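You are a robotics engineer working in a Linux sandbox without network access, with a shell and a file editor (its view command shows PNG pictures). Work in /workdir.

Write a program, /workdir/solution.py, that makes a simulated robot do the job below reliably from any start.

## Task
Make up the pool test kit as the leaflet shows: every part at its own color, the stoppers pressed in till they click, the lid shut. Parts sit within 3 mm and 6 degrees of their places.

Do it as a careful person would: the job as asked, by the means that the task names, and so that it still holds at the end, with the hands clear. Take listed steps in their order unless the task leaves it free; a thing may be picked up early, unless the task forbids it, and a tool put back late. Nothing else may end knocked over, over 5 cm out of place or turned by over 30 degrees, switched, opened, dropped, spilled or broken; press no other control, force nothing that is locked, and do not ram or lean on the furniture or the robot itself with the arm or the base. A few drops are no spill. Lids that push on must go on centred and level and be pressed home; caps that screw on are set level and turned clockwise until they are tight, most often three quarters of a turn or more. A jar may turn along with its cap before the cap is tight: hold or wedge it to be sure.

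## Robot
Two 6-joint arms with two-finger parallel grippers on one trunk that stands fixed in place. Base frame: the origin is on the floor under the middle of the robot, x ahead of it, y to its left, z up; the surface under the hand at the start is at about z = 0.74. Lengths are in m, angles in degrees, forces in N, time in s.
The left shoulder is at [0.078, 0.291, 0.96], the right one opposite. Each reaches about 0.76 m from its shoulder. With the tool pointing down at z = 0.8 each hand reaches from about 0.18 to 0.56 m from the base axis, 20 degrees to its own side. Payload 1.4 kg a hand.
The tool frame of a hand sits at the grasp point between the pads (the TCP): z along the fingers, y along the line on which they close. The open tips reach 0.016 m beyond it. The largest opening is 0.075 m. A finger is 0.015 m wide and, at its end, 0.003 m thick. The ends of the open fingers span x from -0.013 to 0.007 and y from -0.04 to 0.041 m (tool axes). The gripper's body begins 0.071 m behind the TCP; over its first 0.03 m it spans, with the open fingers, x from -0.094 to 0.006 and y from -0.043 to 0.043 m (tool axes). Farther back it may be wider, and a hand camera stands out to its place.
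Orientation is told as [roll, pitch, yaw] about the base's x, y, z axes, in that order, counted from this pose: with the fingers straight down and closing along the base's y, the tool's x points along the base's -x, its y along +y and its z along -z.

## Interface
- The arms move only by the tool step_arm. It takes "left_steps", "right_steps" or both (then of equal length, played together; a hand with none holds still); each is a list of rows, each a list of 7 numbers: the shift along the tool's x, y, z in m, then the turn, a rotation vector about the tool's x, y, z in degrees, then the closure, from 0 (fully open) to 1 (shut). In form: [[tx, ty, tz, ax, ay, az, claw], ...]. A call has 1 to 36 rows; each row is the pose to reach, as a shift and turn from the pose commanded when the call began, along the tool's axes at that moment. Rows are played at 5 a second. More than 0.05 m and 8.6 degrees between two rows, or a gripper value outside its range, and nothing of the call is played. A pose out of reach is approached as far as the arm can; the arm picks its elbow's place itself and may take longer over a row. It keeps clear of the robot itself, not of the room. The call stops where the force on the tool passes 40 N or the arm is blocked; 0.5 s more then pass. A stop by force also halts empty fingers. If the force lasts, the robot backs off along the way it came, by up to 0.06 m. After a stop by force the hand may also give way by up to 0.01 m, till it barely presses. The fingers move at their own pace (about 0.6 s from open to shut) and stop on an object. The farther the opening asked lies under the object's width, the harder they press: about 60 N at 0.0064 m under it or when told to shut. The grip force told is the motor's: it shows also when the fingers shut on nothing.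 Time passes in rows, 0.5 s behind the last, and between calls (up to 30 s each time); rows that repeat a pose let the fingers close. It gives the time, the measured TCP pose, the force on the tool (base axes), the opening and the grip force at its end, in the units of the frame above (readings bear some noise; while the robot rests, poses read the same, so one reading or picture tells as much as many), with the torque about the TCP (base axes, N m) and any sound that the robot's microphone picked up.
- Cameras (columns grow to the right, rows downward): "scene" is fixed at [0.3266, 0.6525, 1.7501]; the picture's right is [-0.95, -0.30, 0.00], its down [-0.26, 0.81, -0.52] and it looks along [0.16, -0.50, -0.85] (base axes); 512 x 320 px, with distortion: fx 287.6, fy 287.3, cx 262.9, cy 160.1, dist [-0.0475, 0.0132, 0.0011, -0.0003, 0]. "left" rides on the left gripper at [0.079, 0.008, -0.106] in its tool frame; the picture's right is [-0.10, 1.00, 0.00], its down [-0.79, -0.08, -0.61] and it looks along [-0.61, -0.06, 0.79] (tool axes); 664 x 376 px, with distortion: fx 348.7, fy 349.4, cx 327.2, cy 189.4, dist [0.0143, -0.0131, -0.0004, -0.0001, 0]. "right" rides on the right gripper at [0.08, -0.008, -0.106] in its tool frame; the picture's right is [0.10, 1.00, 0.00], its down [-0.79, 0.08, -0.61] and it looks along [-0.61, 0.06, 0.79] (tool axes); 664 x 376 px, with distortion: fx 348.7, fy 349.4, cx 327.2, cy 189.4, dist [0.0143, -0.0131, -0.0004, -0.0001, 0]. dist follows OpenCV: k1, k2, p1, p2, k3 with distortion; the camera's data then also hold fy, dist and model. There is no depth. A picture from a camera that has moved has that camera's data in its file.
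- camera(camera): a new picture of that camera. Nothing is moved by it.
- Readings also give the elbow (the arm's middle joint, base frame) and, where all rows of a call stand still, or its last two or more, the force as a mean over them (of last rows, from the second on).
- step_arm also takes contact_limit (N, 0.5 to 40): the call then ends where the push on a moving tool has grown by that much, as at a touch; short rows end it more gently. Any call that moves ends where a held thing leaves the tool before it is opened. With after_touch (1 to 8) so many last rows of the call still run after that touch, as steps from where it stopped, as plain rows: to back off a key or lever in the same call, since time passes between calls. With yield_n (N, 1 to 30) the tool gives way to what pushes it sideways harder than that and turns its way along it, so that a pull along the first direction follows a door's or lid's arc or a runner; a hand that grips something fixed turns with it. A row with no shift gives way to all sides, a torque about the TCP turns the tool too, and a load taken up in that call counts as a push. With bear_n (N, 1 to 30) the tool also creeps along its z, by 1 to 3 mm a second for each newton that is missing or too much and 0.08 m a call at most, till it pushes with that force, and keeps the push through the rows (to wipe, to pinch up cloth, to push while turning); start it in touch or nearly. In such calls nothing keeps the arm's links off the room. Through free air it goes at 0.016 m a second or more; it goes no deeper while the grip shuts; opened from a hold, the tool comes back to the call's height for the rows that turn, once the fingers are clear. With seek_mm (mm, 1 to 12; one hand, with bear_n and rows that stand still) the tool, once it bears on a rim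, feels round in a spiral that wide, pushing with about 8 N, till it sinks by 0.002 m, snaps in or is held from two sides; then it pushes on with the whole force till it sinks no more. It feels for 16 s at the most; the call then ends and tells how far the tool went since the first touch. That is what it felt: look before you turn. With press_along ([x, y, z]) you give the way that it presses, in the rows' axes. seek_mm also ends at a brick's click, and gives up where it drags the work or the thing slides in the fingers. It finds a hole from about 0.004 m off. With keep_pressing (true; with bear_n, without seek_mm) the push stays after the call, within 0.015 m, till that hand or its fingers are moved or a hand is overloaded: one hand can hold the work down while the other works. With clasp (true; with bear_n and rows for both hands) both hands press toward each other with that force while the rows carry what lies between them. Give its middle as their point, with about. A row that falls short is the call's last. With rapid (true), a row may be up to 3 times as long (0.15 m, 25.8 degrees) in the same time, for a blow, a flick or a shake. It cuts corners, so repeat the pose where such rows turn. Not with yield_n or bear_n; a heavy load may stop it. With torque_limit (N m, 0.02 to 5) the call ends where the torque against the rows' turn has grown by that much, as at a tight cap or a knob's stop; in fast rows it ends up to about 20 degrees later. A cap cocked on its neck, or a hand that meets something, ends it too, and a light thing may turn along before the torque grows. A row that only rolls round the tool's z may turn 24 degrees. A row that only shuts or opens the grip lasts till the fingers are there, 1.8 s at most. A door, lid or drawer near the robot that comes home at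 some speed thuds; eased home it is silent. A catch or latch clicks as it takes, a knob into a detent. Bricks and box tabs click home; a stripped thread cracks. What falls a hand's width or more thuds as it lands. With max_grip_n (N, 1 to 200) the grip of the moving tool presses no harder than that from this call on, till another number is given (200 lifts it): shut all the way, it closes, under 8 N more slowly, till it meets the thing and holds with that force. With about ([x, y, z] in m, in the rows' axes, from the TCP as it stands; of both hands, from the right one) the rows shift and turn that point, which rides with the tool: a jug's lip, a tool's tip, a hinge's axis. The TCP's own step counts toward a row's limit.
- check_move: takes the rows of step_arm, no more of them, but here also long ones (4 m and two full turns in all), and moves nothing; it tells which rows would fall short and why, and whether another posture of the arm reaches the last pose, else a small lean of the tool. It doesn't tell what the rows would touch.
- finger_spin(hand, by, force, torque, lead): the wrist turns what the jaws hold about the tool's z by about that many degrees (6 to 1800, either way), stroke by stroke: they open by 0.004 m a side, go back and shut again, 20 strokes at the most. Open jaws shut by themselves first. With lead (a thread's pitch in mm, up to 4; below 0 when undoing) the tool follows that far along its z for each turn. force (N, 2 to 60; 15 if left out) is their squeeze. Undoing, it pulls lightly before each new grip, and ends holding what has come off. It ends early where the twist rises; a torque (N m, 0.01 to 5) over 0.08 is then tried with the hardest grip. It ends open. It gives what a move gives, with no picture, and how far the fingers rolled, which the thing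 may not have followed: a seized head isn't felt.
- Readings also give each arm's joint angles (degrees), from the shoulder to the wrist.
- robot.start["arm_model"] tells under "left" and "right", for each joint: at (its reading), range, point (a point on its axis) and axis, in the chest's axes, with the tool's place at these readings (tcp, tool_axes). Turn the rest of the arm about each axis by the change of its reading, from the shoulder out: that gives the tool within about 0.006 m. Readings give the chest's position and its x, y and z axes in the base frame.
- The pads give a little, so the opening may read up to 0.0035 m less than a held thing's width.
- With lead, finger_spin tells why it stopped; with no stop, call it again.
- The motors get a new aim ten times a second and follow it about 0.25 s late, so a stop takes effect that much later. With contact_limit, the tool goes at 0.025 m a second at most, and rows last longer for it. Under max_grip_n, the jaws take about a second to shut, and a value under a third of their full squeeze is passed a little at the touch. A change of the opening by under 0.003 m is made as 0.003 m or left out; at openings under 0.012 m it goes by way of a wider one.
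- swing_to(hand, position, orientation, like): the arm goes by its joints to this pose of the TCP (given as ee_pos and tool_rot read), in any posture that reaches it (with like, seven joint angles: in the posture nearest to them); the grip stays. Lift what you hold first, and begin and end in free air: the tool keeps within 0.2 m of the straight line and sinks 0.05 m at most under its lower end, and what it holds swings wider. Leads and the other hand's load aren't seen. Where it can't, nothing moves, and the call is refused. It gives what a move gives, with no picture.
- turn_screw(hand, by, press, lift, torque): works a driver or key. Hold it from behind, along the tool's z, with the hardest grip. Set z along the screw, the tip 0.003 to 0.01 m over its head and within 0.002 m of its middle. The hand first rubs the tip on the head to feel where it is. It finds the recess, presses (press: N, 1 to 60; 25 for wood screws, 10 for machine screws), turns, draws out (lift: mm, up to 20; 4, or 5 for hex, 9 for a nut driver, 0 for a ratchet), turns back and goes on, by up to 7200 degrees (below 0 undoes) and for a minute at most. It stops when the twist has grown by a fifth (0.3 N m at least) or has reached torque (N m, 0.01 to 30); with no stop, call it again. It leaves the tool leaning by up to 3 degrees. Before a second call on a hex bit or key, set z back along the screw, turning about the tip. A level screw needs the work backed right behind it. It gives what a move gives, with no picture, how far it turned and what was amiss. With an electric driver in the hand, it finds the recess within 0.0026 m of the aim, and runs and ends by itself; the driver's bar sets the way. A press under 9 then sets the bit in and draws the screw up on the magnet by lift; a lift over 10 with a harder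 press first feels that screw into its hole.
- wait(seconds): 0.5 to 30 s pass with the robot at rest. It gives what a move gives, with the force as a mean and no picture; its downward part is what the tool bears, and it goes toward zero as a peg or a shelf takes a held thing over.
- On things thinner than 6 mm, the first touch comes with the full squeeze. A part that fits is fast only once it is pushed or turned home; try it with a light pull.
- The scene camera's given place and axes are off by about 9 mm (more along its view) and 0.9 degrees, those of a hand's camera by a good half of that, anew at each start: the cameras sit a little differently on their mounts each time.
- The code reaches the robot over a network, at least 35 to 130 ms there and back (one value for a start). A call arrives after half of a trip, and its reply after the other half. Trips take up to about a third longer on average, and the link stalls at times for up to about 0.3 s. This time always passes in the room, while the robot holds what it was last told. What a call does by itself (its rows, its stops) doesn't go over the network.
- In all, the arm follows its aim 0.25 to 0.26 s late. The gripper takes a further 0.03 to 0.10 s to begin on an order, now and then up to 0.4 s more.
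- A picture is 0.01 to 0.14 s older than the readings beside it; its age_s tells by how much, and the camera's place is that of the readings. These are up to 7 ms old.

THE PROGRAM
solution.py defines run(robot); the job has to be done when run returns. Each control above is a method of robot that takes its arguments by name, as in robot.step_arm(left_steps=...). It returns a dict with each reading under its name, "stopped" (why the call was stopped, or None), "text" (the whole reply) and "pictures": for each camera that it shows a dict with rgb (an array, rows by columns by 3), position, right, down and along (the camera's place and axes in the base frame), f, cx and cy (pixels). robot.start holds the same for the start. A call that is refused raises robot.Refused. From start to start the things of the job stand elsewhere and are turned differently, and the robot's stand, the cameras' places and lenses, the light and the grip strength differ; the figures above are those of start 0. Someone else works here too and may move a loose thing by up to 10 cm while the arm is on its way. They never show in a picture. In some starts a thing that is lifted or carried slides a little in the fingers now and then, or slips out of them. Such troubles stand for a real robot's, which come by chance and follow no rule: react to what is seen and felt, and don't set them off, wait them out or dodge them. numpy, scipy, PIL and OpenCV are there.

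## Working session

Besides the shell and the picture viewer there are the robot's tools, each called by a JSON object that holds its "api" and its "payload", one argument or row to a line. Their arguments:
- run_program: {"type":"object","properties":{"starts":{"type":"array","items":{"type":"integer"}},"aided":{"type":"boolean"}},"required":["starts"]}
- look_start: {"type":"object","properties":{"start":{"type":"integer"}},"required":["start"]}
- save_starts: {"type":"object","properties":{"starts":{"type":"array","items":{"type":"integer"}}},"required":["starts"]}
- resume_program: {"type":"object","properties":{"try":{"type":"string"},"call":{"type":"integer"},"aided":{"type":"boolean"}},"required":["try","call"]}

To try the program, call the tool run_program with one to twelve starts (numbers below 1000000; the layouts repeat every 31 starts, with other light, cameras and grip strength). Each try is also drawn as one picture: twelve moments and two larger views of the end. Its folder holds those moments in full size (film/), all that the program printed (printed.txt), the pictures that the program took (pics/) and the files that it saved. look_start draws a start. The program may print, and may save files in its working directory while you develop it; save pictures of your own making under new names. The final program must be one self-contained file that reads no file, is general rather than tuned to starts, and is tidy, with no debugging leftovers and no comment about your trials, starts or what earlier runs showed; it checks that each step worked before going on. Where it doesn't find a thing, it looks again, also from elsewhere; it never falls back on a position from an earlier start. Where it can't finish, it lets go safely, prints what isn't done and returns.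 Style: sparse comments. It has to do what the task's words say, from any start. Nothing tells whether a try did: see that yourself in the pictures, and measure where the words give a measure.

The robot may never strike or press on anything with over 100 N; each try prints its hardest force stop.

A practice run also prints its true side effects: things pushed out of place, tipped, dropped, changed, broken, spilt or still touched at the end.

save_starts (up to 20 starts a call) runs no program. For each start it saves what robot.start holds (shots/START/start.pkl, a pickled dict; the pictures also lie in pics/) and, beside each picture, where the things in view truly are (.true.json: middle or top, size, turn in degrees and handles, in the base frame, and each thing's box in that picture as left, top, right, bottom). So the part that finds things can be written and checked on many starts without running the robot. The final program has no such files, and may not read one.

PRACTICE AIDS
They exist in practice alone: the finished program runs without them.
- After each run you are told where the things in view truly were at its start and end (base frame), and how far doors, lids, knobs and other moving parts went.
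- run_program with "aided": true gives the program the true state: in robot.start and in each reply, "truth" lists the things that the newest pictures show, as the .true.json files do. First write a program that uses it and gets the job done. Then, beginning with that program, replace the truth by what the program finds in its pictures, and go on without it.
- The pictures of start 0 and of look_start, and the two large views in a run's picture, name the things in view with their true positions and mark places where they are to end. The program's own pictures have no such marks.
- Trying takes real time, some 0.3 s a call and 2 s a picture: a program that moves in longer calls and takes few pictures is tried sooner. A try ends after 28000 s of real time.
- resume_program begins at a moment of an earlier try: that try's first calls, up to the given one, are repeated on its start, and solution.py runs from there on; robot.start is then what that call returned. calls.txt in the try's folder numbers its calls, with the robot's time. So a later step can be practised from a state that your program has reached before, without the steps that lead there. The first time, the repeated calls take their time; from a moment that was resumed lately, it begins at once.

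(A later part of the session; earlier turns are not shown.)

```bash
cd /workdir; cat src/c_case.py src/d_parts.py
```

```text
# ---------------------------------------------------------------- the case
# Its frame lies on the table under its middle, x toward the hinge.

PLATE, FLOOR, RIM, POCKET_TOP = 0.029, 0.004, 0.0455, 0.023
CASE_HALF = np.array([0.0825, 0.145])
POCKET = np.array([-0.053, 0.0])
HINGE = np.array([0.084, 0.0, 0.0455])
TAB_PINCH, TAB_WIDTH = np.array([-0.179, 0.0, 0.009]), 0.05
LID_LENGTH, LID_DEPTH, LID_OPEN = 0.168, 0.066, rad(110)
PLATE_RGB, CASE_RGB = (212, 217, 230), (45, 70, 140)
# Each well's x, y and its ring's outer radius in mm, and the ring's colour beside PLATE_RGB.
WELLS = {
    'grey': (0, -116, 10.3, (146, 153, 167)), 'teal': (0, -66, 18.65, (82, 161, 173)),
    'purple': (2, -20, 19.35, (132, 98, 187)), 'blue': (2, 26, 19.35, (84, 125, 219)),
    'green': (2, 72, 19.35, (92, 175, 126)), 'pink': (2, 118, 19.35, (245, 160, 202)),
    'white': (51, -116, 24.35, (235, 235, 240)), 'brown': (51, -66, 24.35, (135, 105, 98)),
    'yellow': (54, -20, 19.35, (240, 210, 100)), 'black': (54, 26, 19.35, (80, 80, 88)),
    'orange': (54, 72, 19.35, (235, 147, 103)), 'red': (54, 118, 19.35, (205, 92, 100))}


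def well_centre(name, z=PLATE):
    return np.array([WELLS[name][0] * MM, WELLS[name][1] * MM, z])


def make_case_outline():
    outline = Outline()
    for name, (_, _, radius, rgb) in WELLS.items():
        if name != 'white':
            outline.circle(well_centre(name), radius * MM, log_colour(PLATE_RGB) - log_colour(rgb))
    return outline.array()


CASE_OUTLINE = make_case_outline()


def lid_frame(case, angle):
    """At the hinge, with x running back from the lid's free edge and z out through its top."""
    return case @ pose(turn([0, angle, 0]), HINGE)


def lid_solids(case, angle):
    lid, half = lid_frame(case, angle), CASE_HALF[1]
    return [solid(lid, (-LID_LENGTH, -half, LID_DEPTH - 0.004), (0, half, LID_DEPTH)),
            solid(lid, (-LID_LENGTH, -half, 0), (0, 0.004 - half, LID_DEPTH)),
            solid(lid, (-LID_LENGTH, half - 0.004, 0), (0, half, LID_DEPTH)),
            solid(lid, (-LID_LENGTH, -half, 0), (0.004 - LID_LENGTH, half, LID_DEPTH)),
            solid(lid, (-0.006, -half, 0), (0, half, LID_DEPTH)),
            solid(lid, (-LID_LENGTH - 0.02, -0.025, -0.004), (-LID_LENGTH, 0.025, 0.013))]


def wall_solids(case):
    x, y = CASE_HALF
    return [solid(case, (-x, -y, 0), (0.003 - x, y, RIM)), solid(case, (x - 0.003, -y, 0), (x, y, RIM)),
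            solid(case, (-x, -y, 0), (x, 0.003 - y, RIM)), solid(case, (-x, y - 0.003, 0), (x, y, RIM))]


def case_box(case):
    return solid(case, (*-CASE_HALF, 0), (*CASE_HALF, RIM))


def case_solids(case):
    x, y = CASE_HALF
    return wall_solids(case) + [solid(case, (-0.026, -y, 0), (x, y, PLATE)),
                                solid(case, (-0.073, -0.062, 0), (-0.033, 0.062, POCKET_TOP))]


def fit_case(picture, prior, spread, solids=(), ladders=((5, 3, 2, 1.5),)):
    def outline_at(frame):
        return CASE_OUTLINE[unhidden(picture.eye, apply(frame, CASE_OUTLINE[:, 0]), [*solids, *wall_solids(frame)])]
    return best_fit(Fit(picture, prior, spread, outline_at, known_step, None, reaches) for reaches in ladders)


def annulus(inner, outer, cell):
    size = int(outer / cell) + 2
    radius = np.hypot(*np.mgrid[-size:size + 1, -size:size + 1]) * cell
    kernel = np.clip((radius - inner) / cell + 0.5, 0, 1) * np.clip((outer - radius) / cell + 0.5, 0, 1)
    return (kernel / kernel.sum()).astype(np.float32)


def ring_candidates(picture, cell=0.002):
    """Places on the plate's plane that look like a coloured ring: well, place (complex) and score."""
    xs, ys = np.arange(0.15, 0.8, cell), np.arange(-0.4, 0.5, cell)
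    pixels = picture.project(np.stack(np.broadcast_arrays(xs[:, None], ys[None], TABLE + PLATE), -1))
    seen = ((pixels > 0) & (pixels < picture.size)).all(-1)
    flat = log_colour(picture.colours(pixels)) * seen[..., None]
    scores = dict.fromkeys(('teal', 'purple', 'blue', 'green', 'pink', 'yellow', 'orange', 'red'), 0)
    for scale in (0.88, 1, 1.13):
        hole, ring, around = (cv2.filter2D(flat, -1, annulus(a * scale * MM, b * scale * MM, cell))
                              for a, b in ((-9, 11), (14.5, 18), (20.5, 24)))
        tint = ring - around - (ring - around).mean(2, keepdims=True)
        dark = np.clip((around - hole).mean(2) / 0.7, 0, 1) * seen
        strength = (tint ** 2).sum(2)
        for name in scores:
            wanted = log_colour(WELLS[name][3]) - log_colour(PLATE_RGB)
            wanted -= wanted.mean()
            match = tint @ unit(wanted)
            match = (match - np.sqrt(np.maximum(strength - match ** 2, 0))) / np.linalg.norm(wanted)
            scores[name] = np.maximum(scores[name], np.minimum(match, 1) * dark).astype(np.float32)
    found = []
    for name, score in scores.items():
        for _ in range(4):
            i, j = np.unravel_index(score.argmax(), score.shape)
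            if score[i, j] > 0.15:
                found.append((name, xs[i] + 1j * ys[j], score[i, j]))
            cv2.circle(score, (int(j), int(i)), 11, 0, -1)
    return found


def find_case(picture):
    """Looks for the case anywhere in the picture; gives a Fit or None."""
    found = ring_candidates(picture)
    if len(found) < 4:
        return None
    wells = np.array([well_centre(name) for name, _, _ in found])
    model = wells @ [1, 1j, 0]
    seen, score = np.array([f[1] for f in found]), np.array([f[2] for f in found])
    best, chosen = 0, np.zeros(0)
    for a, b in itertools.combinations(range(len(found)), 2):
        factor = (seen[a] - seen[b]) / (model[a] - model[b] or 1e-9)
        if 0.75 < abs(factor) < 1.3 and abs(np.angle(factor)) < 1.2:
            miss = abs(seen[a] + factor * (model - model[a]) - seen)
            total = (score * (1 - miss / 0.018))[miss < 0.009].sum()
            if total > best:
                best, chosen = total, miss < 0.009
    if chosen.sum() < 4:
        return None
    factor, origin = np.polyfit(model[chosen], seen[chosen], 1)
    guess = standing(origin.real, origin.imag, np.angle(factor))
    pixels = picture.project(np.c_[seen.real, seen.imag, 0 * score + TABLE + PLATE][chosen])
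    spread = np.r_[[0.03] * 3, [0.08] * 3]
    change = least_squares(lambda v: np.r_[
        (picture.project(apply(guess @ step(v), wells[chosen])) - pixels).ravel(), v / spread], np.zeros(6)).x
    fit = fit_case(picture, guess @ step(change), spread)
    return fit if fit.hits > 70 and fit.share > 0.55 else None


# ---------------------------------------------------------------- the parts

# Each paint's log red and log blue over green, and its usual log brightness, with the plate as white.
PAINTS = {
    'black': (0.04, -0.03, 3.85), 'blue': (-0.43, 0.55, 5.0), 'brown': (0.4, -0.38, 4.6),
    'green': (-0.72, -0.53, 4.9), 'orange': (0.64, -0.85, 5.25), 'pink': (0.56, 0.19, 5.25),
    'purple': (0.39, 0.66, 4.95), 'red': (1.05, -0.1, 5.15), 'yellow': (0.19, -1.25, 5.25),
    'teal': (-0.79, -0.02, 4.9), 'grey': (0.04, -0.04, 4.75), 'white': (0.03, -0.04, 5.25),
    'clear': (-0.01, -0.03, 5.25), 'glaring red': (0.42, 0.0, 5.6), 'glaring yellow': (0.05, -0.4, 5.8)}


def likeness(logs, paint):
    paint = np.asarray(paint, np.float32)
    u, v = logs[..., 0] - logs[..., 1], logs[..., 2] - logs[..., 1]
    depth = np.hypot(paint[..., 0], paint[..., 1])
    share = np.clip((u * paint[..., 0] + v * paint[..., 1]) / depth ** 2, 0.6, 1.12)
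    tint = ((u - share * paint[..., 0]) ** 2 + (v - share * paint[..., 1]) ** 2) / (0.06 + 0.06 * depth) ** 2
    brightest = np.maximum(np.maximum(logs[..., 0], logs[..., 1]), logs[..., 2])
    light = np.maximum(abs(brightest - paint[..., 2]) - 0.4 - np.minimum(depth, 0.7) / 2, 0) / 0.2
    return np.exp(-0.5 * (tint + light ** 2))


def edge_rating(inside, outside, contrast, paints):
    telling = np.clip(np.hypot(paints[..., 0], paints[..., 1]) / 0.4, 0.2, 0.9)
    return likeness(inside, paints) * (1 - telling * likeness(outside, paints)) * contrast / (contrast + 0.15)


def paint_edge(logs, centres, paints):
    """Rates steps at which an edge's own paint gives way to anything else."""
    contrast = np.linalg.norm(logs[:, centres + 3] - logs[:, centres - 3], axis=2)
    return edge_rating(logs[:, centres - 6], logs[:, centres + 6], contrast, paints[:, None])


class Part:
    """A loose part; its frame lies in the middle of its underside, z up."""

    round, stands, clicks, snug = True, True, False, False
    foot, squeeze, weight = 0.0, 40, 0.1
    skews, glares = (), (False,)
    # How far above its seat it may be let go, and the cost of that.
    drops = ((0.0, 0), (0.011, 2.5))

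    def __init__(self, name):
        self.name, self.pose = name, None
        self.lost, self.sought, self.sunk, self.placed = True, False, False, False
        self.host = self.seat = None
        self.faint = 0.08 * (name in ('white', 'tube', 'black', 'block'))

    def stances(self, spacing=10):
        """The ways it can rest on the table."""
        yaws = rad(np.arange(0, 360, spacing))
        upright = [standing(0, 0, yaw, self.foot) for yaw in ([0] if self.round else yaws)]
        lying = [standing(0, 0, yaw, self.half[1]) @ pose(turn([roll, 0, 0])) @ shift(z=-self.height / 2)
                 for yaw in yaws for roll in rad([90] if self.round else [90, -90])]
        return upright, lying


class Turned(Part):
    """A round part made of sections: bottom, top, bottom radius and top radius in mm, and paint."""

    def __init__(self, name, sections, holds, weight=0.1):
        super().__init__(name)
        self.weight = weight
        self.holds = [(0, (0, 0, height * MM), width * MM, cost) for height, width, cost in holds]
        self.sections = [(*np.array(section[:4]) * MM, section[4]) for section in sections]
        self.height = self.sections[-1][1]
        self.half = np.full(2, max(section[2] for section in self.sections))
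        painted = [s for s in self.sections if s[4] not in (None, 'clear') and s[1] - s[0] > 0.005]
        self.probes = [(0.6 * (s[2] + s[3]) / 2 * np.array([x, y, 0]) + (s[0] + s[1]) / 2 * UP, s[4])
                       for s in painted for x, y in ((1, 0), (0, 1), (-1, 0), (0, -1))]

    def solids(self, frame):
        return [solid(frame, (-r0, -r0, z0), (r0, r0, z1), True) for z0, z1, r0, _, _ in self.sections]

    def spheres(self):
        return np.array([(0, 0, z, r0) for z0, z1, r0, _, _ in self.sections
                         for z in np.arange(max(z0, r0), min(z1, self.height - 0.6 * r0), 0.6 * r0)]
                        + [(0, 0, self.height / 2, self.half[0])])

    def outline(self, eye, spacing, glare):
        outline, distance, bearing = Outline(), np.hypot(*eye[:2]) + 1e-6, np.arctan2(eye[1], eye[0])

        def ring(angles):
            return np.c_[np.cos(bearing + angles), np.sin(bearing + angles), 0 * angles]

        for k, (z0, z1, r0, r1, paint) in enumerate(self.sections):
            if paint is None:
                continue
            slope = (r1 - r0) / (z1 - z0)
            limit = np.arccos(np.clip((r0 + slope * (eye[2] - z0)) / distance, -1, 1))
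            if 0.3 < limit < 2.8:
                for out in ring(np.array([limit, -limit])):
                    outline.line(r0 * out + z0 * UP, r1 * out + z1 * UP, out, PAINTS[paint], spacing)
            count = int(2 * np.pi * r0 / spacing / 1.5)
            angles = (np.arange(count) + 0.5) / count * 2 * np.pi - np.pi
            for z, radius, way, beside in ((z0, r0, -1, k - 1), (z1, r1, 1, k + 1)):
                other = self.sections[beside] if 0 <= beside < len(self.sections) else None
                joined = other is not None and other[2 + (way < 0)] > radius - 0.0015
                if way * (eye[2] - z) > 0 and not joined:
                    out = ring(angles[abs(angles) > limit + 0.1])
                    outline.add(radius * out + z * UP, np.cross(UP, out), out, PAINTS[paint])
                elif not (joined and (other[4] == paint or paint == 'clear')):
                    out = ring(angles[abs(angles) < limit - 0.25])
                    outline.add(radius * out + z * UP, np.cross(UP, out), way * UP, PAINTS[paint])
        rows = outline.array()
        wider = [solid(np.eye(4), (-s[2], -s[2], s[0]), (s[2], s[2], s[1]), True) for s in self.sections]
        shown = np.ones(len(rows), bool)
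        for piece, section in zip(wider, self.sections):
            narrower = np.hypot(*rows[:, 0, :2].T) < section[2] - 0.002
            beyond = (rows[:, 0, 2] - section[0]) * (eye[2] - section[0]) < 1e-9
            shown &= ~(narrower & beyond) | unhidden(eye, rows[:, 0], [piece])
        return rows[shown]


def rectangle(outline, middle, first, second, paint, spacing, sides=(0, 1, 2, 3)):
    """Adds sides of the rectangle middle ± first ± second, in the order +first, -first, +second, -second."""
    middle, first, second = (np.array(v, float) * MM for v in (middle, first, second))
    for side in sides:
        out, along = [(first, second), (-first, second), (second, first), (-second, first)][side]
        outline.line(middle + out - along, middle + out + along, unit(out), PAINTS[paint], spacing)


def box_edges(outline, eye, half, height, paint, spacing):
    """Adds the edges of a box that stand out against what lies behind it."""
    half, middle = np.r_[half, height / 2], height / 2 * UP
    for a, b in ((0, 1), (0, 2), (1, 2)):
        for sa, sb in itertools.product((1, -1), repeat=2):
            first, second, along = sa * np.eye(3)[a], sb * np.eye(3)[b], np.eye(3)[3 - a - b] * half
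            if ((eye - middle) @ first > half[a]) != ((eye - middle) @ second > half[b]):
                point = middle + (first + second) * half
                outline.line(point - along, point + along, unit(first + second), PAINTS[paint], spacing)


class Slide(Part):
    round, foot, height, half = False, 0.006, 0.088, np.array([0.011, 0.002])
    stands, snug, squeeze = False, True, 60
    drops = (0.006, 0), (0.014, 1), (0.022, 2), (0.03, 3.5)
    holds = [(yaw, (0, 0, 0.08), 0.004, 0) for yaw in (0, 180)] + [(yaw, (0, 0, 0.08), 0.022, 1) for yaw in (90, -90)]

    def __init__(self, paint):
        super().__init__(f'{paint} slide')
        self.paint = paint
        self.probes = [(np.array([x, 0, z]), paint) for x in (-0.008, 0, 0.008) for z in (0.034, 0.074)]

    def solids(self, frame):
        return [solid(frame, (*-self.half, 0), (*self.half, self.height))]

    def spheres(self):
        radius = max(self.half[1], 0.005)
        return np.array([(x, 0, z, radius) for x in np.linspace(radius - self.half[0], self.half[0] - radius, 7)
                         for z in np.linspace(radius, self.height - radius, 6)])

    def outline(self, eye, spacing, glare):
        outline = Outline()
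        box_edges(outline, eye, self.half, self.height, self.paint, spacing)
        return outline.array()


class Block(Slide):
    """The clear comparator block, its yellow end toward +x."""

    foot, height, half, weight = 0.0, 0.08, np.array([0.056, 0.014]), 2.2
    stands, snug, drops = True, False, ((0.0, 0),)
    skews, glares = (12, -12, 24, -24, 36, -36), (False, True)
    holds = [(yaw, (x, 0, 0.068), 0.028, abs(x) / 0.015) for yaw in (0, 180) for x in (0, -0.02, 0.02, -0.04, 0.04)]

    def __init__(self):
        Part.__init__(self, 'block')
        self.probes = [(np.array([sign * x, y, 0.078]), paint) for sign, paint in ((1, 'yellow'), (-1, 'red'))
                       for x in (0.008, 0.022, 0.036, 0.05) for y in (-0.0125, 0.0125)]

    def outline(self, eye, spacing, glare):
        outline = Outline()
        for (x, paint), y in itertools.product(((29, 'yellow'), (-29, 'red')), (1, -1)):
            side, top = y * eye[1] > self.half[1], eye[2] > self.height
            if side:
                rectangle(outline, (x, 14 * y, 73), (27, 0, 0), (0, 0, 7), paint, spacing,
                          (0, 1, 3, 2)[:4 - (top and not glare)])
            if top:
                rectangle(outline, (x, 12 * y, 80), (27, 0, 0), (0, 2 * y, 0), 'glaring ' * glare + paint, spacing,
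                          (0, 1, 3, 2)[:4 - side])
        return outline.array()


class Rack(Part):
    """The stand, known by the stirrer and the slides that are still in it."""

    round, height, half = False, 0.025, np.array([0.076, 0.021])

    def __init__(self, parts):
        super().__init__('rack')
        self.members = {parts[name]: shift(x, 0, parts[name].foot)
                        for name, x in (('stirrer', 0.05), ('red slide', 0), ('yellow slide', -0.05))}

    @property
    def probes(self):
        return [(apply(place, point), paint) for part, place in self.members.items() for point, paint in part.probes]

    solids = Slide.solids

    def outline(self, eye, spacing, glare):
        rows = np.concatenate([part.outline(eye - place[:3, 3], spacing, glare) + np.outer([1, 0, 0, 0], place[:3, 3])
                               for part, place in self.members.items()])
        return rows[rows[:, 0, 2] > self.height + 0.002]


def bottle(name):
    return Turned(name, [(0, 5.2, 13, 13, None), (5.2, 49, 13.2, 13.2, name), (49, 58.3, 13, 10.4, None),
                         (58.3, 71, 10.4, 10.4, name), (71, 83, 10.4, 8.45, name), (83, 85, 8.45, 7.2, name)],
                  [(42, 26, 0), (66, 21, 2.5)], 0.4)


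def large_bottle(name):
    if name == 'white':
        body = [(0, 1, 17, 18, name), (1, 64, 18, 18, name), (64, 67, 18, 16, name), (67, 70.7, 16, 12.8, None)]
    else:
        body = [(0, 7, 18, 18, None), (7, 61.4, 18, 18, name), (61.4, 70.7, 18, 12.8, None)]
    return Turned(name, body + [(70.7, 83, 12.8, 12.8, name), (83, 94, 12.8, 10.9, name), (94, 96, 10.9, 9.3, name)],
                  [(49, 36, 0), (78, 26, 2.5)], 1.05)


def stopper(paint):
    radius = 12.9 if paint == 'teal' else 12
    part = Turned(f'{paint} stopper', [(0, 7.5, radius - 4, radius - 4, paint), (7.5, 20.8, radius, radius, paint),
                                       (20.8, 22, radius, radius - 1.2, paint)], [(20, 2 * radius, 0), (23, 2 * radius, 0.8)])
    part.clicks, part.snug, part.squeeze, part.drops = True, True, 60, ((0.0, 0),)
    return part


def make_parts():
    """All parts, in the leaflet's order."""
    stirrer = Turned('stirrer', [(0, 65, 3.8, 3.8, 'grey'), (65, 70, 3.8, 6.8, 'grey'), (70, 91, 6.8, 6.8, 'grey')], [(82, 14, 0)])
    stirrer.foot, stirrer.stands, stirrer.snug, stirrer.squeeze = 0.006, False, True, 60
    tube = Turned('tube', [(0, 51.5, 12.5, 12.5, 'clear'), (51.5, 65.3, 12.6, 12.6, 'teal'), (65.3, 75, 12.5, 12.5, 'clear'),
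                           (75, 76, 12.3, 12.3, 'white')], [(64, 25, 0)])
    parts = [*map(bottle, ('yellow', 'black', 'orange', 'red')), *map(large_bottle, ('white', 'brown')),
             *map(bottle, ('purple', 'blue', 'green', 'pink')), stirrer, tube, stopper('teal'), Block(),
             Slide('yellow'), Slide('red'), stopper('yellow'), stopper('red')]
    parts = {part.name: part for part in parts}
    for name, part in parts.items():
        well = {'stirrer': 'grey', 'tube': 'teal'}.get(name, name)
        if well in WELLS:
            part.seat, part.depth = shift(*well_centre(well, FLOOR)), PLATE - FLOOR
    block = parts['block']
    block.seat, block.depth = standing(*POCKET, rad(-90), FLOOR), POCKET_TOP - FLOOR
    for name, host, x, z in (('teal stopper', 'tube', 0, 68), ('yellow slide', 'block', 14.5, 8),
                             ('red slide', 'block', -14.5, 8), ('yellow stopper', 'block', 40, 72),
                             ('red stopper', 'block', -40, 72)):
        part = parts[name]
        part.host, part.seat, part.depth = parts[host], shift(x * MM, 0, z * MM), parts[host].height - z * MM
        part.depth -= 0.0015 * part.clicks
    return parts


def visible_outline(part, frame, picture, solids, spacing=0.002, glare=False):
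    outline = part.outline(apply(inv(frame), picture.eye), spacing, glare)
    return outline[unhidden(picture.eye, apply(frame, outline[:, 0]), solids)]


def fit_part(picture, part, prior, spread, solids=(), ladders=WIDE_AND_NARROW, hidden=None):
    slack = np.hypot(0.3, 0.2 * MM * picture.focal[0] / np.linalg.norm(picture.eye - prior[:3, 3]))
    return best_fit(Fit(picture, prior, spread, lambda frame: visible_outline(part, frame, picture, solids, glare=glare),
                        paint_edge, hidden, reaches, slack) for reaches in ladders for glare in part.glares)


def view_quality(picture, part, frame, solids):
    points = apply(frame, np.array([point for point, _ in part.probes]))
    shown = picture.shows(picture.project(points))
    if not shown.any():
        return 0.0
    shown &= unhidden(picture.eye, points, solids)
    return shown.mean() ** 2 * min(0.3 / np.linalg.norm(picture.eye - points[0]), 1.2) ** 2


def edge_scores(picture, part, frame, moves, solids):
    """How well the part's edges show for each of these small moves, and how much this picture counts."""
    outline = visible_outline(part, frame, picture, solids, 0.005)
    points = apply(frame, outline[:, 0])
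    pixels = picture.project(points)
    out = picture.project(points + 1e-3 * outline[:, 2] @ frame[:3, :3].T) - pixels
    normals = unit((picture.project(points + 1e-3 * outline[:, 1] @ frame[:3, :3].T) - pixels)[:, ::-1] * [-1, 1])
    usable = picture.shows(pixels)
    if usable.sum() < 6:
        return np.zeros(len(moves)), 0.0
    distance = np.linalg.norm(picture.eye - frame[:3, 3])
    reach = np.clip(0.002 * picture.focal[0] / distance, 1.5, 5)
    across = (normals * np.sign((normals * out).sum(1, keepdims=True)) * reach)[usable]
    pixels = picture.project(points[usable] + moves[:, None])
    inside, outside = (log_colour(picture.colours(pixels + sign * across)) for sign in (-1, 1))
    rating = edge_rating(inside, outside, np.linalg.norm(outside - inside, axis=-1), outline[usable, 3])
    return rating.mean(1), usable.mean() ** 2 * min(0.3 / distance, 1.5) ** 2


def edge_grain(picture):
    """At each pixel the edge's doubled direction, as long as the edge is strong for its surroundings."""
    gy, gx = np.gradient(cv2.GaussianBlur(log_colour(picture.rgb), (0, 0), 0.8), axis=(0, 1))
    strength = np.sqrt((gx * gx + gy * gy).sum(2, keepdims=True)) + 1e-6
    grain = cv2.GaussianBlur(np.dstack([(gx * gx - gy * gy).sum(2), 2 * (gx * gy).sum(2)]) / strength, (0, 0), 1.2)
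    return grain / (cv2.GaussianBlur(strength, (0, 0), 10)[..., None] + 0.008)


class Search:
    """Finds parts in a stretch of the table from several pictures."""

    CELL = 0.004

    def __init__(self, pictures, low, high, screens):
        self.pictures, self.screens = pictures, screens
        self.xs, self.ys = (np.arange(a, b, self.CELL) for a, b in zip(low, high))
        self.levels, self.votes = {}, {}

    def cells(self, height):
        return np.stack(np.broadcast_arrays(self.xs[:, None], self.ys, TABLE + height), -1)

    def level(self, height):
        """For each picture: the cells at this height that it shows, their colours and their weights."""
        if height not in self.levels:
            cells = self.cells(height).reshape(-1, 3)
            self.levels[height] = []
            for picture in self.pictures:
                pixels = picture.project(cells)
                shown = np.flatnonzero(picture.shows(pixels))
                shown = shown[unhidden(picture.eye, cells[shown], self.screens)]
                weight = np.minimum(0.3 / np.linalg.norm(cells[shown] - picture.eye, axis=1), 1) ** 2
                self.levels[height].append((shown.astype(np.int32), picture.colours(pixels[shown]).astype(np.float16),
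                                            weight.astype(np.float16)))
        return self.levels[height]

    def vote(self, paint, height):
        key = paint, 0.013 * round(height / 0.013)
        if key not in self.votes:
            total, weights = np.zeros((2, len(self.xs) * len(self.ys)), np.float32)
            for shown, colours, weight in self.level(key[1]):
                total[shown] += weight * likeness(log_colour(colours), PAINTS[paint])
                weights[shown] += weight
            self.votes[key] = (total / (weights + 0.15)).reshape(len(self.xs), -1)
        return self.votes[key]

    def paint_votes(self, part, stance):
        total = 0
        for point, paint in part.probes:
            x, y, z = apply(stance, point)
            votes = self.vote(paint, z)
            total = total + cv2.warpAffine(votes, np.array([[1, 0, -y / self.CELL], [0, 1, -x / self.CELL]]),
                                           votes.shape[::-1])
        return total / len(part.probes)

    def shape_votes(self, part):
        """How well the flanks and rims of an upright round part stand out from the clutter, at each cell."""
        flanks = [(z, np.interp(z, (z0, z1), (r0, r1))) for z0, z1, r0, r1, paint in part.sections if paint
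                  for z in np.arange(z0 + 0.005, z1, 0.012)]
        rims = [(0, part.sections[0][2]), part.sections[-3][::2][:2], (part.height, -part.sections[-1][3])]
        total, weights = np.zeros((2, len(self.xs) * len(self.ys)), np.float32)
        for picture, (shown, _, weight) in zip(self.pictures, self.level(0.039)):
            cells, grain = self.cells(0.0).reshape(-1, 3)[shown], edge_grain(picture)
            nearer = unit((picture.eye - cells) * [1, 1, 0])
            x, y = unit(picture.project(cells + part.height * UP) - picture.project(cells)).T

            def upright(edges, way):
                ratings = [sample(grain, picture.project(cells + z * UP + radius * way)) for z, radius in edges]
                return np.clip((np.array(ratings) * np.c_[y * y - x * x, -2 * x * y]).sum(-1), -0.6, 0.6).mean(0)

            if len(shown):
                sides = np.minimum(*(upright(flanks, np.cross(sign * UP, nearer)) for sign in (1, -1)))
                total[shown] += weight * (sides - 0.5 * upright(rims, nearer) + 0.1)
                weights[shown] += weight
        return np.maximum(total / (weights + 0.15), 0).reshape(len(self.xs), -1)

    def guesses(self, part, stances, count, taken, by_shape):
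        maps = np.array([self.paint_votes(part, stance) for stance in stances])
        if by_shape:
            maps = np.sqrt(maps) * self.shape_votes(part)
        best, which = np.max(maps, 0), np.argmax(maps, 0)
        best = best - 0.7 * cv2.GaussianBlur(best, (0, 0), 0.03 / self.CELL)
        best[clearance(self.cells(0.02)[..., None, :], 0.0, taken) < 0.004] = 0
        for _ in range(count):
            i, j = np.unravel_index(best.argmax(), best.shape)
            if best[i, j] > 0.05:
                yield shift(self.xs[i], self.ys[j], TABLE) @ stances[which[i, j]]
            cv2.circle(best, (int(j), int(i)), 5, 0, -1)

    def settle(self, part, frame, turning):
        """Moves a guess to where the part's edges show best; gives the score and the pose."""
        middle = apply(frame, part.height / 2 * UP)
        pictures = sorted(self.pictures, key=lambda picture: -view_quality(picture, part, frame, self.screens))[:6]
        for span, swing in ((0.006, 0), (0.003, 5)):
            moves = np.array([(x, y, 0) for x in np.linspace(-span, span, 5) for y in np.linspace(-span, span, 5)])
            results = []
            for angle in rad([0, swing, -swing] if swing and turning else [0]):
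                turned = shift(*middle) @ standing(0, 0, angle, 0) @ shift(*-middle) @ frame
                scores, weights = zip(*(edge_scores(p, part, turned, moves, self.screens) for p in pictures))
                scores = np.dot(weights, scores) / (sum(weights) + 0.1)
                results.append((scores.max(), shift(*moves[scores.argmax()]) @ turned))
            score, frame = max(results, key=lambda result: result[0])
        return score, frame

    def confirm(self, part, frame):
        """The share of the part's edges that the best pictures show, and the pose that they agree on."""
        qualities = np.array([view_quality(picture, part, frame, self.screens) for picture in self.pictures])
        total, information, pull = 0, np.diag(np.r_[[0.01] * 3, [0.1] * 3] ** -2), np.zeros(6)
        for k in np.argsort(-qualities)[:4]:
            if qualities[k] > 0:
                fit = fit_part(self.pictures[k], part, frame, np.r_[[0.004] * 3, [0.03] * 3], self.screens, [(10, 5, 2.5)])
                total += qualities[k] * fit.share
                weight = fit.share ** 2 * inv(inv(fit.information) + covariance(sigmas(3, 1.1)))
                information, pull = information + weight, pull + weight @ six_of(inv(frame) @ fit.pose)
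        moved = frame @ step(np.linalg.solve(information, pull)) @ inv(frame)
        middle = apply(frame, part.height / 2 * UP)
        change = standing(*apply(moved, middle)[:2], yaw_of(moved), 0) @ shift(*-middle[:2])
        return total / (np.sort(qualities)[-4:].sum() + 0.05), change @ frame

    def find(self, part, taken, lying=False):
        """The likeliest poses of the part outside the taken solids, each with its share of edges found."""
        by_shape = part.name == 'white' and not lying
        count = 5 if by_shape else 30 if part.name in ('white', 'stirrer') else 8
        guesses = self.guesses(part, part.stances()[lying], count, taken, by_shape)
        settled = sorted((self.settle(part, guess, lying or not part.round) for guess in guesses), key=lambda r: -r[0])
        results = []
        for score, frame in settled:
            if score > 0.4 * settled[0][0] and len(results) < 5 and all(
                    np.linalg.norm(frame[:3, 3] - other[:3, 3]) > 0.012 for _, other in results):
                results.append(self.confirm(part, frame))
        return sorted(results, key=lambda result: -result[0])
```

```bash
cd /workdir; cat src/e_space.py src/f_arm.py src/g_survey.py
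```

```text
# ---------------------------------------------------------------- keeping clear of things

THINGS_TOP = 0.105


def table_solid(height=0.0):
    return solid(shift(z=TABLE), (0.1, -2, -0.2), (2, 2, height))


ROBOT_SOLIDS = [solid(np.eye(4), (-0.3, -0.44, 0.845), (0.158, 0.44, 0.91))] + [
    solid(shift(*shoulder(side)), (-0.05, -0.05, -0.06), (0.06, 0.05, 0.045), True) for side in (1, -1)]
LINK_RADIUS = 0.035


def link_points(arm, joints):
    """Points along the forearm and the wrist."""
    places = apply(arm.base, forward(arm.side, arm.true_joints(joints))[1])
    shares = np.array([[0, 1, 0, 0], [0, 0.6, 0.4, 0], [0, 0.4, 0.6, 0], [0, 0.2, 0.8, 0], [0, 0, 1, 0],
                       [0, 0, 0.5, 0.5], [0, 0, 0, 1]])
    return shares @ places


def arm_solids(arm, joints):
    hand = apply(arm.tool(joints), np.array([[0, 0, -0.01], [-0.044, 0, -0.07], [0.07, 0, -0.11]]))
    return [solid(shift(*point), [-0.05] * 3, [0.05] * 3, True) for point in [*link_points(arm, joints), *hand]]


def room_for(arm, joints, spheres, solids):
    """The least gap that the arm and the spheres on its tool leave, for each row of joint readings."""
    tools = arm.tool(joints)
    points = np.concatenate([apply(tools, spheres[:, :3]), link_points(arm, joints)], -2)
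    radii = np.r_[spheres[:, 3], [LINK_RADIUS] * 7]
    return clearance(points, radii, solids)


def travel(start, end):
    return np.linalg.norm((end - start) * [1, 1, 0.8, 0.5, 0.5, 0.3], axis=-1)


def strain(joints):
    """A cost for postures in which the arm is hard to steer."""
    margin = np.degrees(joint_margin(joints))
    stretch = np.nan_to_num(-np.degrees(joints[..., 2]))
    return np.where(margin > 2, np.maximum(0, 8 - margin) / 4 + (np.maximum(0, stretch - 30) / 15) ** 2, np.inf)


def tucked(arm, heading, radius=0.22, height=1.02, tilt=rad(10)):
    place = shoulder(arm.side) + [radius * np.cos(heading), radius * np.sin(heading), height - 0.96]
    return arm.joints_for(pose(tool_axes(heading, tilt), place))


def home(arm):
    return tucked(arm, rad(25) * arm.side)


def route(arm, goal, spheres, solids):
    """Waypoints that take the arm to `goal` with room to spare."""
    def stopovers(joints):
        tool = arm.tool(joints)
        inward = -np.array([np.cos(joints[0]), np.sin(joints[0]), 0])
        moved = [shift(*(back * inward + rise * UP)) @ tool
                 for back in (0, 0.05, 0.13) for rise in (0, 0.04, 0.1, 0.17) if back or rise]
        others = [*arm.joints_for(np.array(moved)), tucked(arm, joints[0]), tucked(arm, joints[0], 0.26, 1.1)]
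        return [joints] + [q for q in others if joint_margin(q) > 0]

    legs = {}

    def is_free(start, end):
        key = start.tobytes() + end.tobytes()
        if key not in legs:
            path = np.linspace(start, end, 3 + int(travel(start, end) / 0.06))
            gaps = room_for(arm, path, spheres, solids)
            needed = np.minimum(ends[0] + 0.04 * travel(arm.joints, path), ends[1] + 0.04 * travel(path, goal))
            legs[key] = np.all(gaps > np.minimum(needed - 0.002, 0.018))
        return legs[key]

    ends = room_for(arm, np.array([arm.joints, goal]), spheres, solids)
    ways = [(arm.joints, a, b, goal) for a in stopovers(arm.joints) for b in stopovers(goal)]
    for way in sorted(ways, key=lambda way: sum(map(travel, way, way[1:]))):
        if is_free(*way[:2]) and is_free(*way[2:]) and is_free(*way[1:3]):
            return [end for start, end in zip(way, way[1:]) if end is not start]
    raise Trouble('no free way for the arm')


# ---------------------------------------------------------------- the arms

# The error model's terms and how large they may be: the stand's height and lean and the joints' sag,
# shared by both arms; then for each arm its joints' zeros, its camera's mount and its own mount.
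SAG = rad([0.03, 0.08, 0.37, 1.15])
SHARED_SPREAD = np.r_[0.01, rad([1, 1, 0.03, 0.1, 0.15, 0.3])]
ARM_SPREAD = np.r_[[rad(2)] * 6, [0.006] * 3, [rad(0.6)] * 3, [0.001] * 3, [rad(0.1)] * 3]
JOINT_PLAY = rad([0.12, 0.04, 0.04, 0.05, 0.08, 0.08])
# How far each joint stays behind its command: always, and for each N m that gravity puts on it.
FRICTION, LOAD_FRICTION = rad([0.14, 0.07, 0.19, 0.14, 0.2, 0.18]), rad([0, 0.03, 0, 0.075, 0, 0])
STIFFNESS = np.array([80, 80, 80, 15, 15, 15])
CHANCE_MISS = sigmas(3, 0.6)


def in_steps(poses, stride, swing=rad(4)):
    """Short steps along the straight lines through the poses, with a rest at the end."""
    steps = []
    for start, end in zip(poses, poses[1:]):
        change = six_of(inv(start) @ end)
        count = int(max(np.linalg.norm(change[:3]) / stride, np.linalg.norm(change[3:]) / swing)) + 1
        steps += [start @ step(change * (k + 1) / count) for k in range(count)]
    return steps + steps[-1:]


class Arm:
    def __init__(self, robot, name):
        self.robot, self.name = robot, name
        self.side = 1 if name == 'left' else -1
        self.read(robot.start)
        data = robot.start['pictures'][name]
        axes = Rotation.from_matrix(np.c_[data['right'], data['down'], data['along']]).as_matrix()
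        self.given_lens = inv(forward(self.side, self.joints)[0]) @ pose(axes, data['position'])
        self.set_errors(np.zeros(len(SHARED_SPREAD)), np.zeros(len(ARM_SPREAD)))
        self.claw, self.aim = 1 - self.gap / WIDEST, self.reading()
        self.balance = np.ones(3, np.float32)
        self.load, self.weight, self.way_out, self.sounds = np.zeros((0, 4)), 0.0, [], ''
        self.shunned, self.case_seen = [], None

    def set_errors(self, shared, own):
        chest, mount = shift(z=0.96), shift(*shoulder(self.side))
        self.base = chest @ step([0, 0, *shared[:3], 0]) @ inv(chest) @ mount @ step(own[12:]) @ inv(mount)
        self.sag = np.r_[0, SAG + shared[3:], 0]
        self.zeros = own[:6]
        self.lens = self.given_lens @ step(own[6:12])

    def read(self, reply):
        def value(key):
            return np.array(reply[f'{self.name}_{key}'], float)
        a = value('joint angles')
        told = rad([-self.side * a[0], a[1], a[3] - 90, a[4], self.side * (a[5] - 90), -self.side * a[6]])
        roll, pitch, yaw = rad(value('tool_rot'))
        solved = inverse(self.side, pose(tool_axes(yaw, -pitch, roll), value('ee_pos')))
        self.joints = (told + solved) / 2 if np.all(abs(solved - told) < rad(0.5)) else told
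        self.gap, self.grip, self.force = float(value('finger_gap')), float(value('grip_force')), value('contact_force')
        self.reply = reply

    def true_joints(self, joints):
        return joints + self.zeros + self.sag * gravity_torques(self.side, joints)

    def tool(self, joints=None):
        """Where the tool truly is at these readings."""
        return self.base @ forward(self.side, self.true_joints(self.joints if joints is None else joints))[0]

    def joints_for(self, tool):
        joints = inverse(self.side, inv(self.base) @ tool) - self.zeros
        return joints - self.sag * gravity_torques(self.side, joints)

    def reading(self):
        return forward(self.side, self.joints)[0]

    def spheres(self):
        """The hand and what it holds."""
        return np.r_[hand_spheres(round(max(self.gap, (1 - self.claw) * WIDEST), 3)), self.load]

    def send(self, aims, **options):
        """Commands these poses, which are told as the readings are, one a row."""
        aims = in_steps([self.aim, *aims], 0.048, rad(8.3))[:-1]
        for first in range(0, len(aims), 36):
            rows = [six_of(inv(self.aim) @ aim) for aim in aims[first:first + 36]]
            rows = [[*map(float, row[:3]), *map(float, np.degrees(row[3:])), float(self.claw)] for row in rows]
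            try:
                self.read(self.robot.step_arm(**{f'{self.name}_steps': rows}, **options))
            except self.robot.Refused as reason:
                self.aim = self.reading()
                raise Trouble(f'a move was refused: {reason}') from None
            self.sounds += str(self.reply.get('heard') or '')
            self.aim = aims[first + len(rows) - 1]
            short = any('out of reach' in key for key in self.reply)
            if self.reply['stopped'] or short and np.linalg.norm((self.aim - self.reading())[:3, 3]) > 0.006:
                self.aim = self.reading()
                self.shunned.append(self.tool())
                raise Trouble(f'the {self.name} arm was stopped: {self.reply["stopped"] or "out of reach"}')

    def play(self, path, touching=False, **options):
        """Runs through joint readings, aiming ahead of them by what friction and the load will take."""
        path, leads = np.array(path), [0]
        bands = FRICTION + LOAD_FRICTION * abs(gravity_torques(self.side, path))
        for change, band in zip(np.diff([self.joints, *path], axis=0), bands):
            leads.append(np.clip(leads[-1] + 5 * change, -band, band))
        tools = forward(self.side, path)[0]
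        levers = (forward(self.side, path[:, None] + 1e-5 * np.eye(6))[0][..., 2, 3] - tools[:, 2, 3:]) / 1e-5
        self.send(forward(self.side, path + leads[1:] + self.weight * levers / STIFFNESS)[0], **options)
        if len(path) > 3 and not touching:
            self.aim = self.aim @ step(0.25 * np.clip(six_of(inv(tools[-1]) @ self.reading()), -CHANCE_MISS, CHANCE_MISS))

    def between(self, start, end, stride=0.04, swing=rad(7)):
        """Readings from start to end, the last steps shorter."""
        tools = forward(self.side, np.linspace(start, end, 9))[0]
        steps = [six_of(inv(a) @ b) for a, b in zip(tools, tools[1:])]
        count = 8 * max(max(np.linalg.norm(s[:3]) / stride, np.linalg.norm(s[3:]) / swing) for s in steps)
        if count <= 1:
            return [end]
        weights = np.r_[0.5, np.ones(int(np.ceil(count - 1))), 0.5]
        return list(start + (np.cumsum(weights) / weights.sum())[:, None] * (end - start))

    def follow(self, waypoints, **options):
        path, last = [], self.joints
        for joints in waypoints:
            path += self.between(last, joints) + [joints]
            last = joints
        if path:
            self.play(path, **options)

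    def glide(self, tools, stride=0.015, **options):
        """Goes through true tool poses in straight lines."""
        joints = self.joints_for(np.array(in_steps([self.tool(), *tools], stride)))
        if not np.isfinite(joints).all():
            raise Trouble(f'out of the {self.name} arm\'s reach')
        self.play(joints, **options)

    def miss(self, tool, point=np.zeros(3)):
        """How far this point of the tool is from where it should be."""
        return apply(tool, point) - apply(self.tool(), point)

    def settle(self, tool, tolerance, point=np.zeros(3), tries=3):
        """Corrects for what was left of the last move."""
        extra = np.zeros(3)
        for _ in range(tries):
            if np.linalg.norm(self.miss(tool, point) * [1, 1, 0.5]) > tolerance:
                self.glide([shift(*extra) @ tool])
                extra += 0.6 * self.miss(tool, point)

    def ease(self):
        """Ends a push by aiming at where the tool is."""
        self.send(in_steps([self.aim, self.reading()], 0.015))

    def set_gap(self, gap, **options):
        self.claw = float(np.clip(1 - gap / WIDEST, 0, 1))
        self.send([self.aim] * 2, **options)

    def look(self):
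        self.read(self.robot.wait(seconds=0.7))
        return Picture(self.robot.camera(camera=self.name)['pictures'][self.name], self)


def fit_fingers(pictures):
    """The tool's pose as its own camera sees it, with the information on it."""
    blend = copy.copy(pictures[0])
    blend.rgb = np.percentile([p.rgb for p in pictures], 75, axis=0).astype(np.uint8)
    outline = Outline()
    for sign in (1, -1):
        corners = [(FINGER_FRONT, sign * (blend.gap / 2 + thick), z) for z, thick in FINGER_SIDE]
        for start, end in zip(corners, corners[1:]):
            outline.line(start, end, (0, sign, 0), (0.7, 0.7, 0.7), 0.001)
        outline.add((FINGER_FRONT, sign * (blend.gap / 2 + 0.001), FINGER_TIP), (0, 1, 0), UP, (0.7, 0.7, 0.7))
    fit = Fit(blend, blend.tool, ARM_SPREAD[6:12], lambda _: outline.array(), known_step,
              np.zeros_like(blend.hand), (30, 15, 7, 3, 2, 1.5))
    return inv(blend.camera) @ fit.pose, fit


FINGER_SIDE = np.array([[14, 2.6], [0, 5.0], [-11, 7.0], [-44, 21.0]]) * MM
FINGER_TIP = 0.016


def calibrate(arms, sightings, case, fingers):
    """Fits the arms' errors and the case's pose to (picture, camera in the case, information) sightings."""
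    spread = np.r_[0.1, 0.1, 1, SHARED_SPREAD, ARM_SPREAD, ARM_SPREAD]
    edge = 3 + len(SHARED_SPREAD)

    def use(x):
        for arm, own in zip(arms, x[edge:].reshape(2, -1)):
            arm.set_errors(x[3:edge], own)
        return standing(case[0, 3] + x[0], case[1, 3] + x[1], yaw_of(case) + x[2])

    whiten = []
    for picture, camera, information in sightings:
        seen = play_covariance(picture, case) + inv(information)
        whiten.append(inv(np.linalg.cholesky(seen)))

    def misses(x):
        frame, rows = use(x), [x / spread]
        for arm in arms:
            mine = [k for k, sighting in enumerate(sightings) if sighting[0].arm is arm]
            if mine:
                cameras = arm.tool(np.array([sightings[k][0].joints for k in mine])) @ arm.lens
                rows += [whiten[k] @ six_of(inv(frame) @ camera @ inv(sightings[k][1]))
                         for k, camera in zip(mine, cameras)]
            if arm in fingers:
                rows.append(six_of(arm.lens @ fingers[arm])[:3] / 0.0005)
        return np.concatenate(rows)

    result = least_squares(misses, np.zeros(len(spread)), x_scale=spread, loss='soft_l1', f_scale=2.5, max_nfev=25)
    return use(result.x), result


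def play_covariance(picture, frame):
    """How the joints' play makes a thing at `frame` seem to move, in the thing's own axes."""
    arm = picture.arm
    tools = arm.tool(picture.joints + np.r_[np.zeros((1, 6)), np.diag(JOINT_PLAY)])
    moves = np.array([six_of(inv(frame) @ tool @ inv(tools[0]) @ frame) for tool in tools[1:]])
    return moves.T @ moves + np.diag(np.r_[[0.0004] * 3, [rad(0.03)] * 3] ** 2)


# ---------------------------------------------------------------- the bench and how to look at it

SURVEYED = np.array([(x, y, TABLE + 0.035) for x in np.arange(0.18, 0.83, 0.04) for y in np.arange(-0.58, 0.61, 0.04)])


class Bench:
    def __init__(self, robot):
        self.arms = [Arm(robot, name) for name in ('left', 'right')]
        self.case, self.lid, self.free_depth = None, LID_OPEN, 0.24
        self.pictures = []
        self.random = np.random.default_rng(1)

    def other(self, arm):
        return self.arms[arm is self.arms[0]]

    def leaflet_space(self):
        """The back of the table, where the leaflet stands."""
        return solid(self.case, (self.free_depth, -0.08, 0), (0.6, 0.7, 0.32))

    def fixed_solids(self, arm, other_parked=False):
        other = self.other(arm)
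        solids = ROBOT_SOLIDS + arm_solids(other, home(other) if other_parked else other.joints)
        if self.case is None:
            return solids + [solid(shift(z=TABLE), (0.38, -1, 0), (1, 1, 0.21))]
        return solids + case_solids(self.case) + lid_solids(self.case, self.lid) + [self.leaflet_space()]

    def move(self, arm, goal):
        """Goes to these readings, over the heads of the things on the table."""
        solids = self.fixed_solids(arm) + [table_solid(THINGS_TOP - 0.015)]
        arm.case_seen = None
        arm.follow(route(arm, goal, arm.spheres(), solids))
        if np.linalg.norm(arm.miss(arm.tool(goal))) > 0.012:
            debug('missed', arm.miss(arm.tool(goal)) * 1e3, np.degrees(goal), extras(arm.reply))

    def park(self, arm):
        if travel(arm.joints, home(arm)) > 0.1:
            self.move(arm, home(arm))

    def look(self, arm):
        self.pictures.append(arm.look())
        return self.pictures[-1]

    def views(self, arm, target, nearest, farthest, count=700, solids=()):
        """Joint readings and camera poses from which `target` shows in the free part of the picture."""
        def between(low, high):
            return self.random.uniform(low, high, count)
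        offset = target - shoulder(arm.side)
        axes = tool_axes(np.arctan2(offset[1], offset[0]) + between(-1.6, 1.6), between(-0.6, 0.9), between(-0.3, 0.3))
        sight = unit(np.c_[between(-0.25, 0.25), between(-0.3, -0.12), np.ones(count)]) @ arm.lens[:3, :3].T
        local = arm.lens[:3, 3] + between(nearest, farthest)[:, None] * sight
        joints = arm.joints_for(pose(axes, target - np.einsum('nij,nj->ni', axes, local)))
        joints = joints[(strain(joints) < 1) & (joint_margin(joints) > rad(5)) & (abs(arm.tool(joints)[:, 1, 3]) < 0.6)]
        solids = [*solids, *self.fixed_solids(arm, not solids), table_solid(THINGS_TOP)]
        joints = joints[room_for(arm, joints, hand_spheres(0.0), solids) > 0.025]
        return joints, arm.tool(joints) @ arm.lens

    def screens(self):
        """The big things that can stand in a camera's way."""
        x, y = CASE_HALF
        return [solid(lid_frame(self.case, self.lid), (-LID_LENGTH, -y, 0), (0, y, LID_DEPTH)), ROBOT_SOLIDS[0]]

    def in_sight(self, eyes, points):
        return unhidden(eyes[:, None], points, self.screens())

    def first_look(self):
        for arm in self.arms:
            arm.set_gap(0)
            self.park(arm)
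        for x, y in itertools.product((0.42, 0.3, 0.55), (0.1, -0.1, 0.3, -0.3)):
            arm, target = self.arms[y < 0], np.array([x, y, TABLE])
            joints, cameras = self.views(arm, target, 0.35, 0.45)
            if len(joints):
                self.park(self.other(arm))
                self.move(arm, joints[np.argmin(travel(arm.joints, joints))])
                fit = find_case(self.look(arm))
                if fit:
                    self.case = standing(*fit.pose[:2, 3], yaw_of(fit.pose))
                    return
        raise Stuck('the case was not found')

    def coverage(self, arm, cameras, points, sharp):
        """How well each point (columns) shows from each camera pose (rows) of this arm, its fingers shut."""
        sample_picture = next(p for p in self.pictures if p.arm is arm)
        local = apply(inv(cameras), points)
        shown = sample_picture.shows(sample_picture.project(local, np.eye(4)))
        return shown * self.in_sight(cameras[:, :3, 3], points) * np.minimum(sharp / np.linalg.norm(local, axis=-1), 1) ** 2

    def survey(self, points, pictures=(), sharp=0.42, most=12):
        """Takes pictures until every point has been seen well from two directions."""
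        def directions(cameras):
            return unit(cameras[:, None, :3, 3] - points).astype(np.float32)

        options = []
        for arm in self.arms:
            targets = points[self.random.permutation(len(points))[:12]]
            found = [self.views(arm, target, 0.6 * sharp, 0.5, 1800 // len(targets)) for target in targets]
            joints, cameras = (np.concatenate(column)[::2] for column in zip(*found))
            if len(joints):
                options.append([arm, joints, self.coverage(arm, cameras, points, sharp), directions(cameras)])
        need, plan = np.full(len(points), 2.0), []

        def note(quality, direction):
            need[:] = np.maximum(need - quality, 0)
            for option in options:
                novelty = np.minimum(np.linalg.norm(option[3] - direction, axis=-1) / 0.4, 1)
                option[2] = option[2] * (1 - quality * (1 - novelty))

        for picture in pictures:
            note(0.5 * self.coverage(picture.arm, picture.camera[None], points, sharp)[0], directions(picture.camera[None])[0])
        while options and len(plan) < most:
            gains = [(np.minimum(option[2], need) * need).sum(1) for option in options]
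            k = np.argmax([gain.max() for gain in gains])
            if gains[k].max() < 0.02 * len(points):
                break
            arm, joints, quality, direction = (options[k][0], *(column[gains[k].argmax()] for column in options[k][1:]))
            plan.append((arm, joints))
            note(quality, direction)
        debug('survey', len(plan), (need > 0.5).mean(), (need > 1.2).mean())
        return [picture for arm in self.arms for picture in self.tour(arm, [q for a, q in plan if a is arm])]

    def tour(self, arm, views):
        pictures = []
        if views:
            self.park(self.other(arm))
            arm.claw = 1.0
        while views:
            self.move(arm, views.pop(np.argmin(travel(arm.joints, np.array(views)))))
            pictures.append(self.look(arm))
        return pictures

    def calibrate(self):
        sightings, fingers = [], {}
        wells = apply(self.case, np.array([well_centre(name) for name in ('teal', 'red', 'yellow', 'pink')]))
        for arm in self.arms:
            joints, cameras = self.views(arm, wells.mean(0), 0.22, 0.42, 3000)
            offsets = cameras[:, :3, 3] - wells.mean(0)
            joints = joints[self.in_sight(cameras[:, :3, 3], wells).all(1) & (unit(offsets)[:, 2] > 0.62)]
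            chosen = [joints[np.argmin(travel(joints, np.median(joints, 0)))]]
            while len(chosen) < 8:
                chosen.append(joints[np.argmax(np.min([np.linalg.norm(joints - q, axis=1) for q in chosen], 0))])
            for picture in self.tour(arm, chosen):
                fit = find_case(picture)
                if fit:
                    sightings.append((picture, inv(fit.pose) @ picture.camera, fit.information))
            fingers[arm], fit = fit_fingers([p for p in self.pictures if p.arm is arm])
            debug(arm.name, len(joints), len(sightings), fit.hits)
        self.case, result = calibrate(self.arms, sightings, self.case, fingers)
        debug('cost', result.cost, len(result.fun))
        for picture in self.pictures:
            picture.locate()
        self.balance_colours()

    def balance_colours(self):
        plate = apply(self.case, np.array([(0.028, y, PLATE) for y in (-0.091, -0.043, 0.003, 0.049, 0.095)]))
        for arm in self.arms:
            seen = [(p, p.project(plate)) for p in self.pictures if p.arm is arm and unit(p.eye - plate[2])[2] > 0.55]
            colours = np.concatenate([sample(p.rgb, pixels)[p.shows(pixels)] for p, pixels in seen])
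            arm.balance = (200 / np.median(colours, 0)).astype(np.float32)
```

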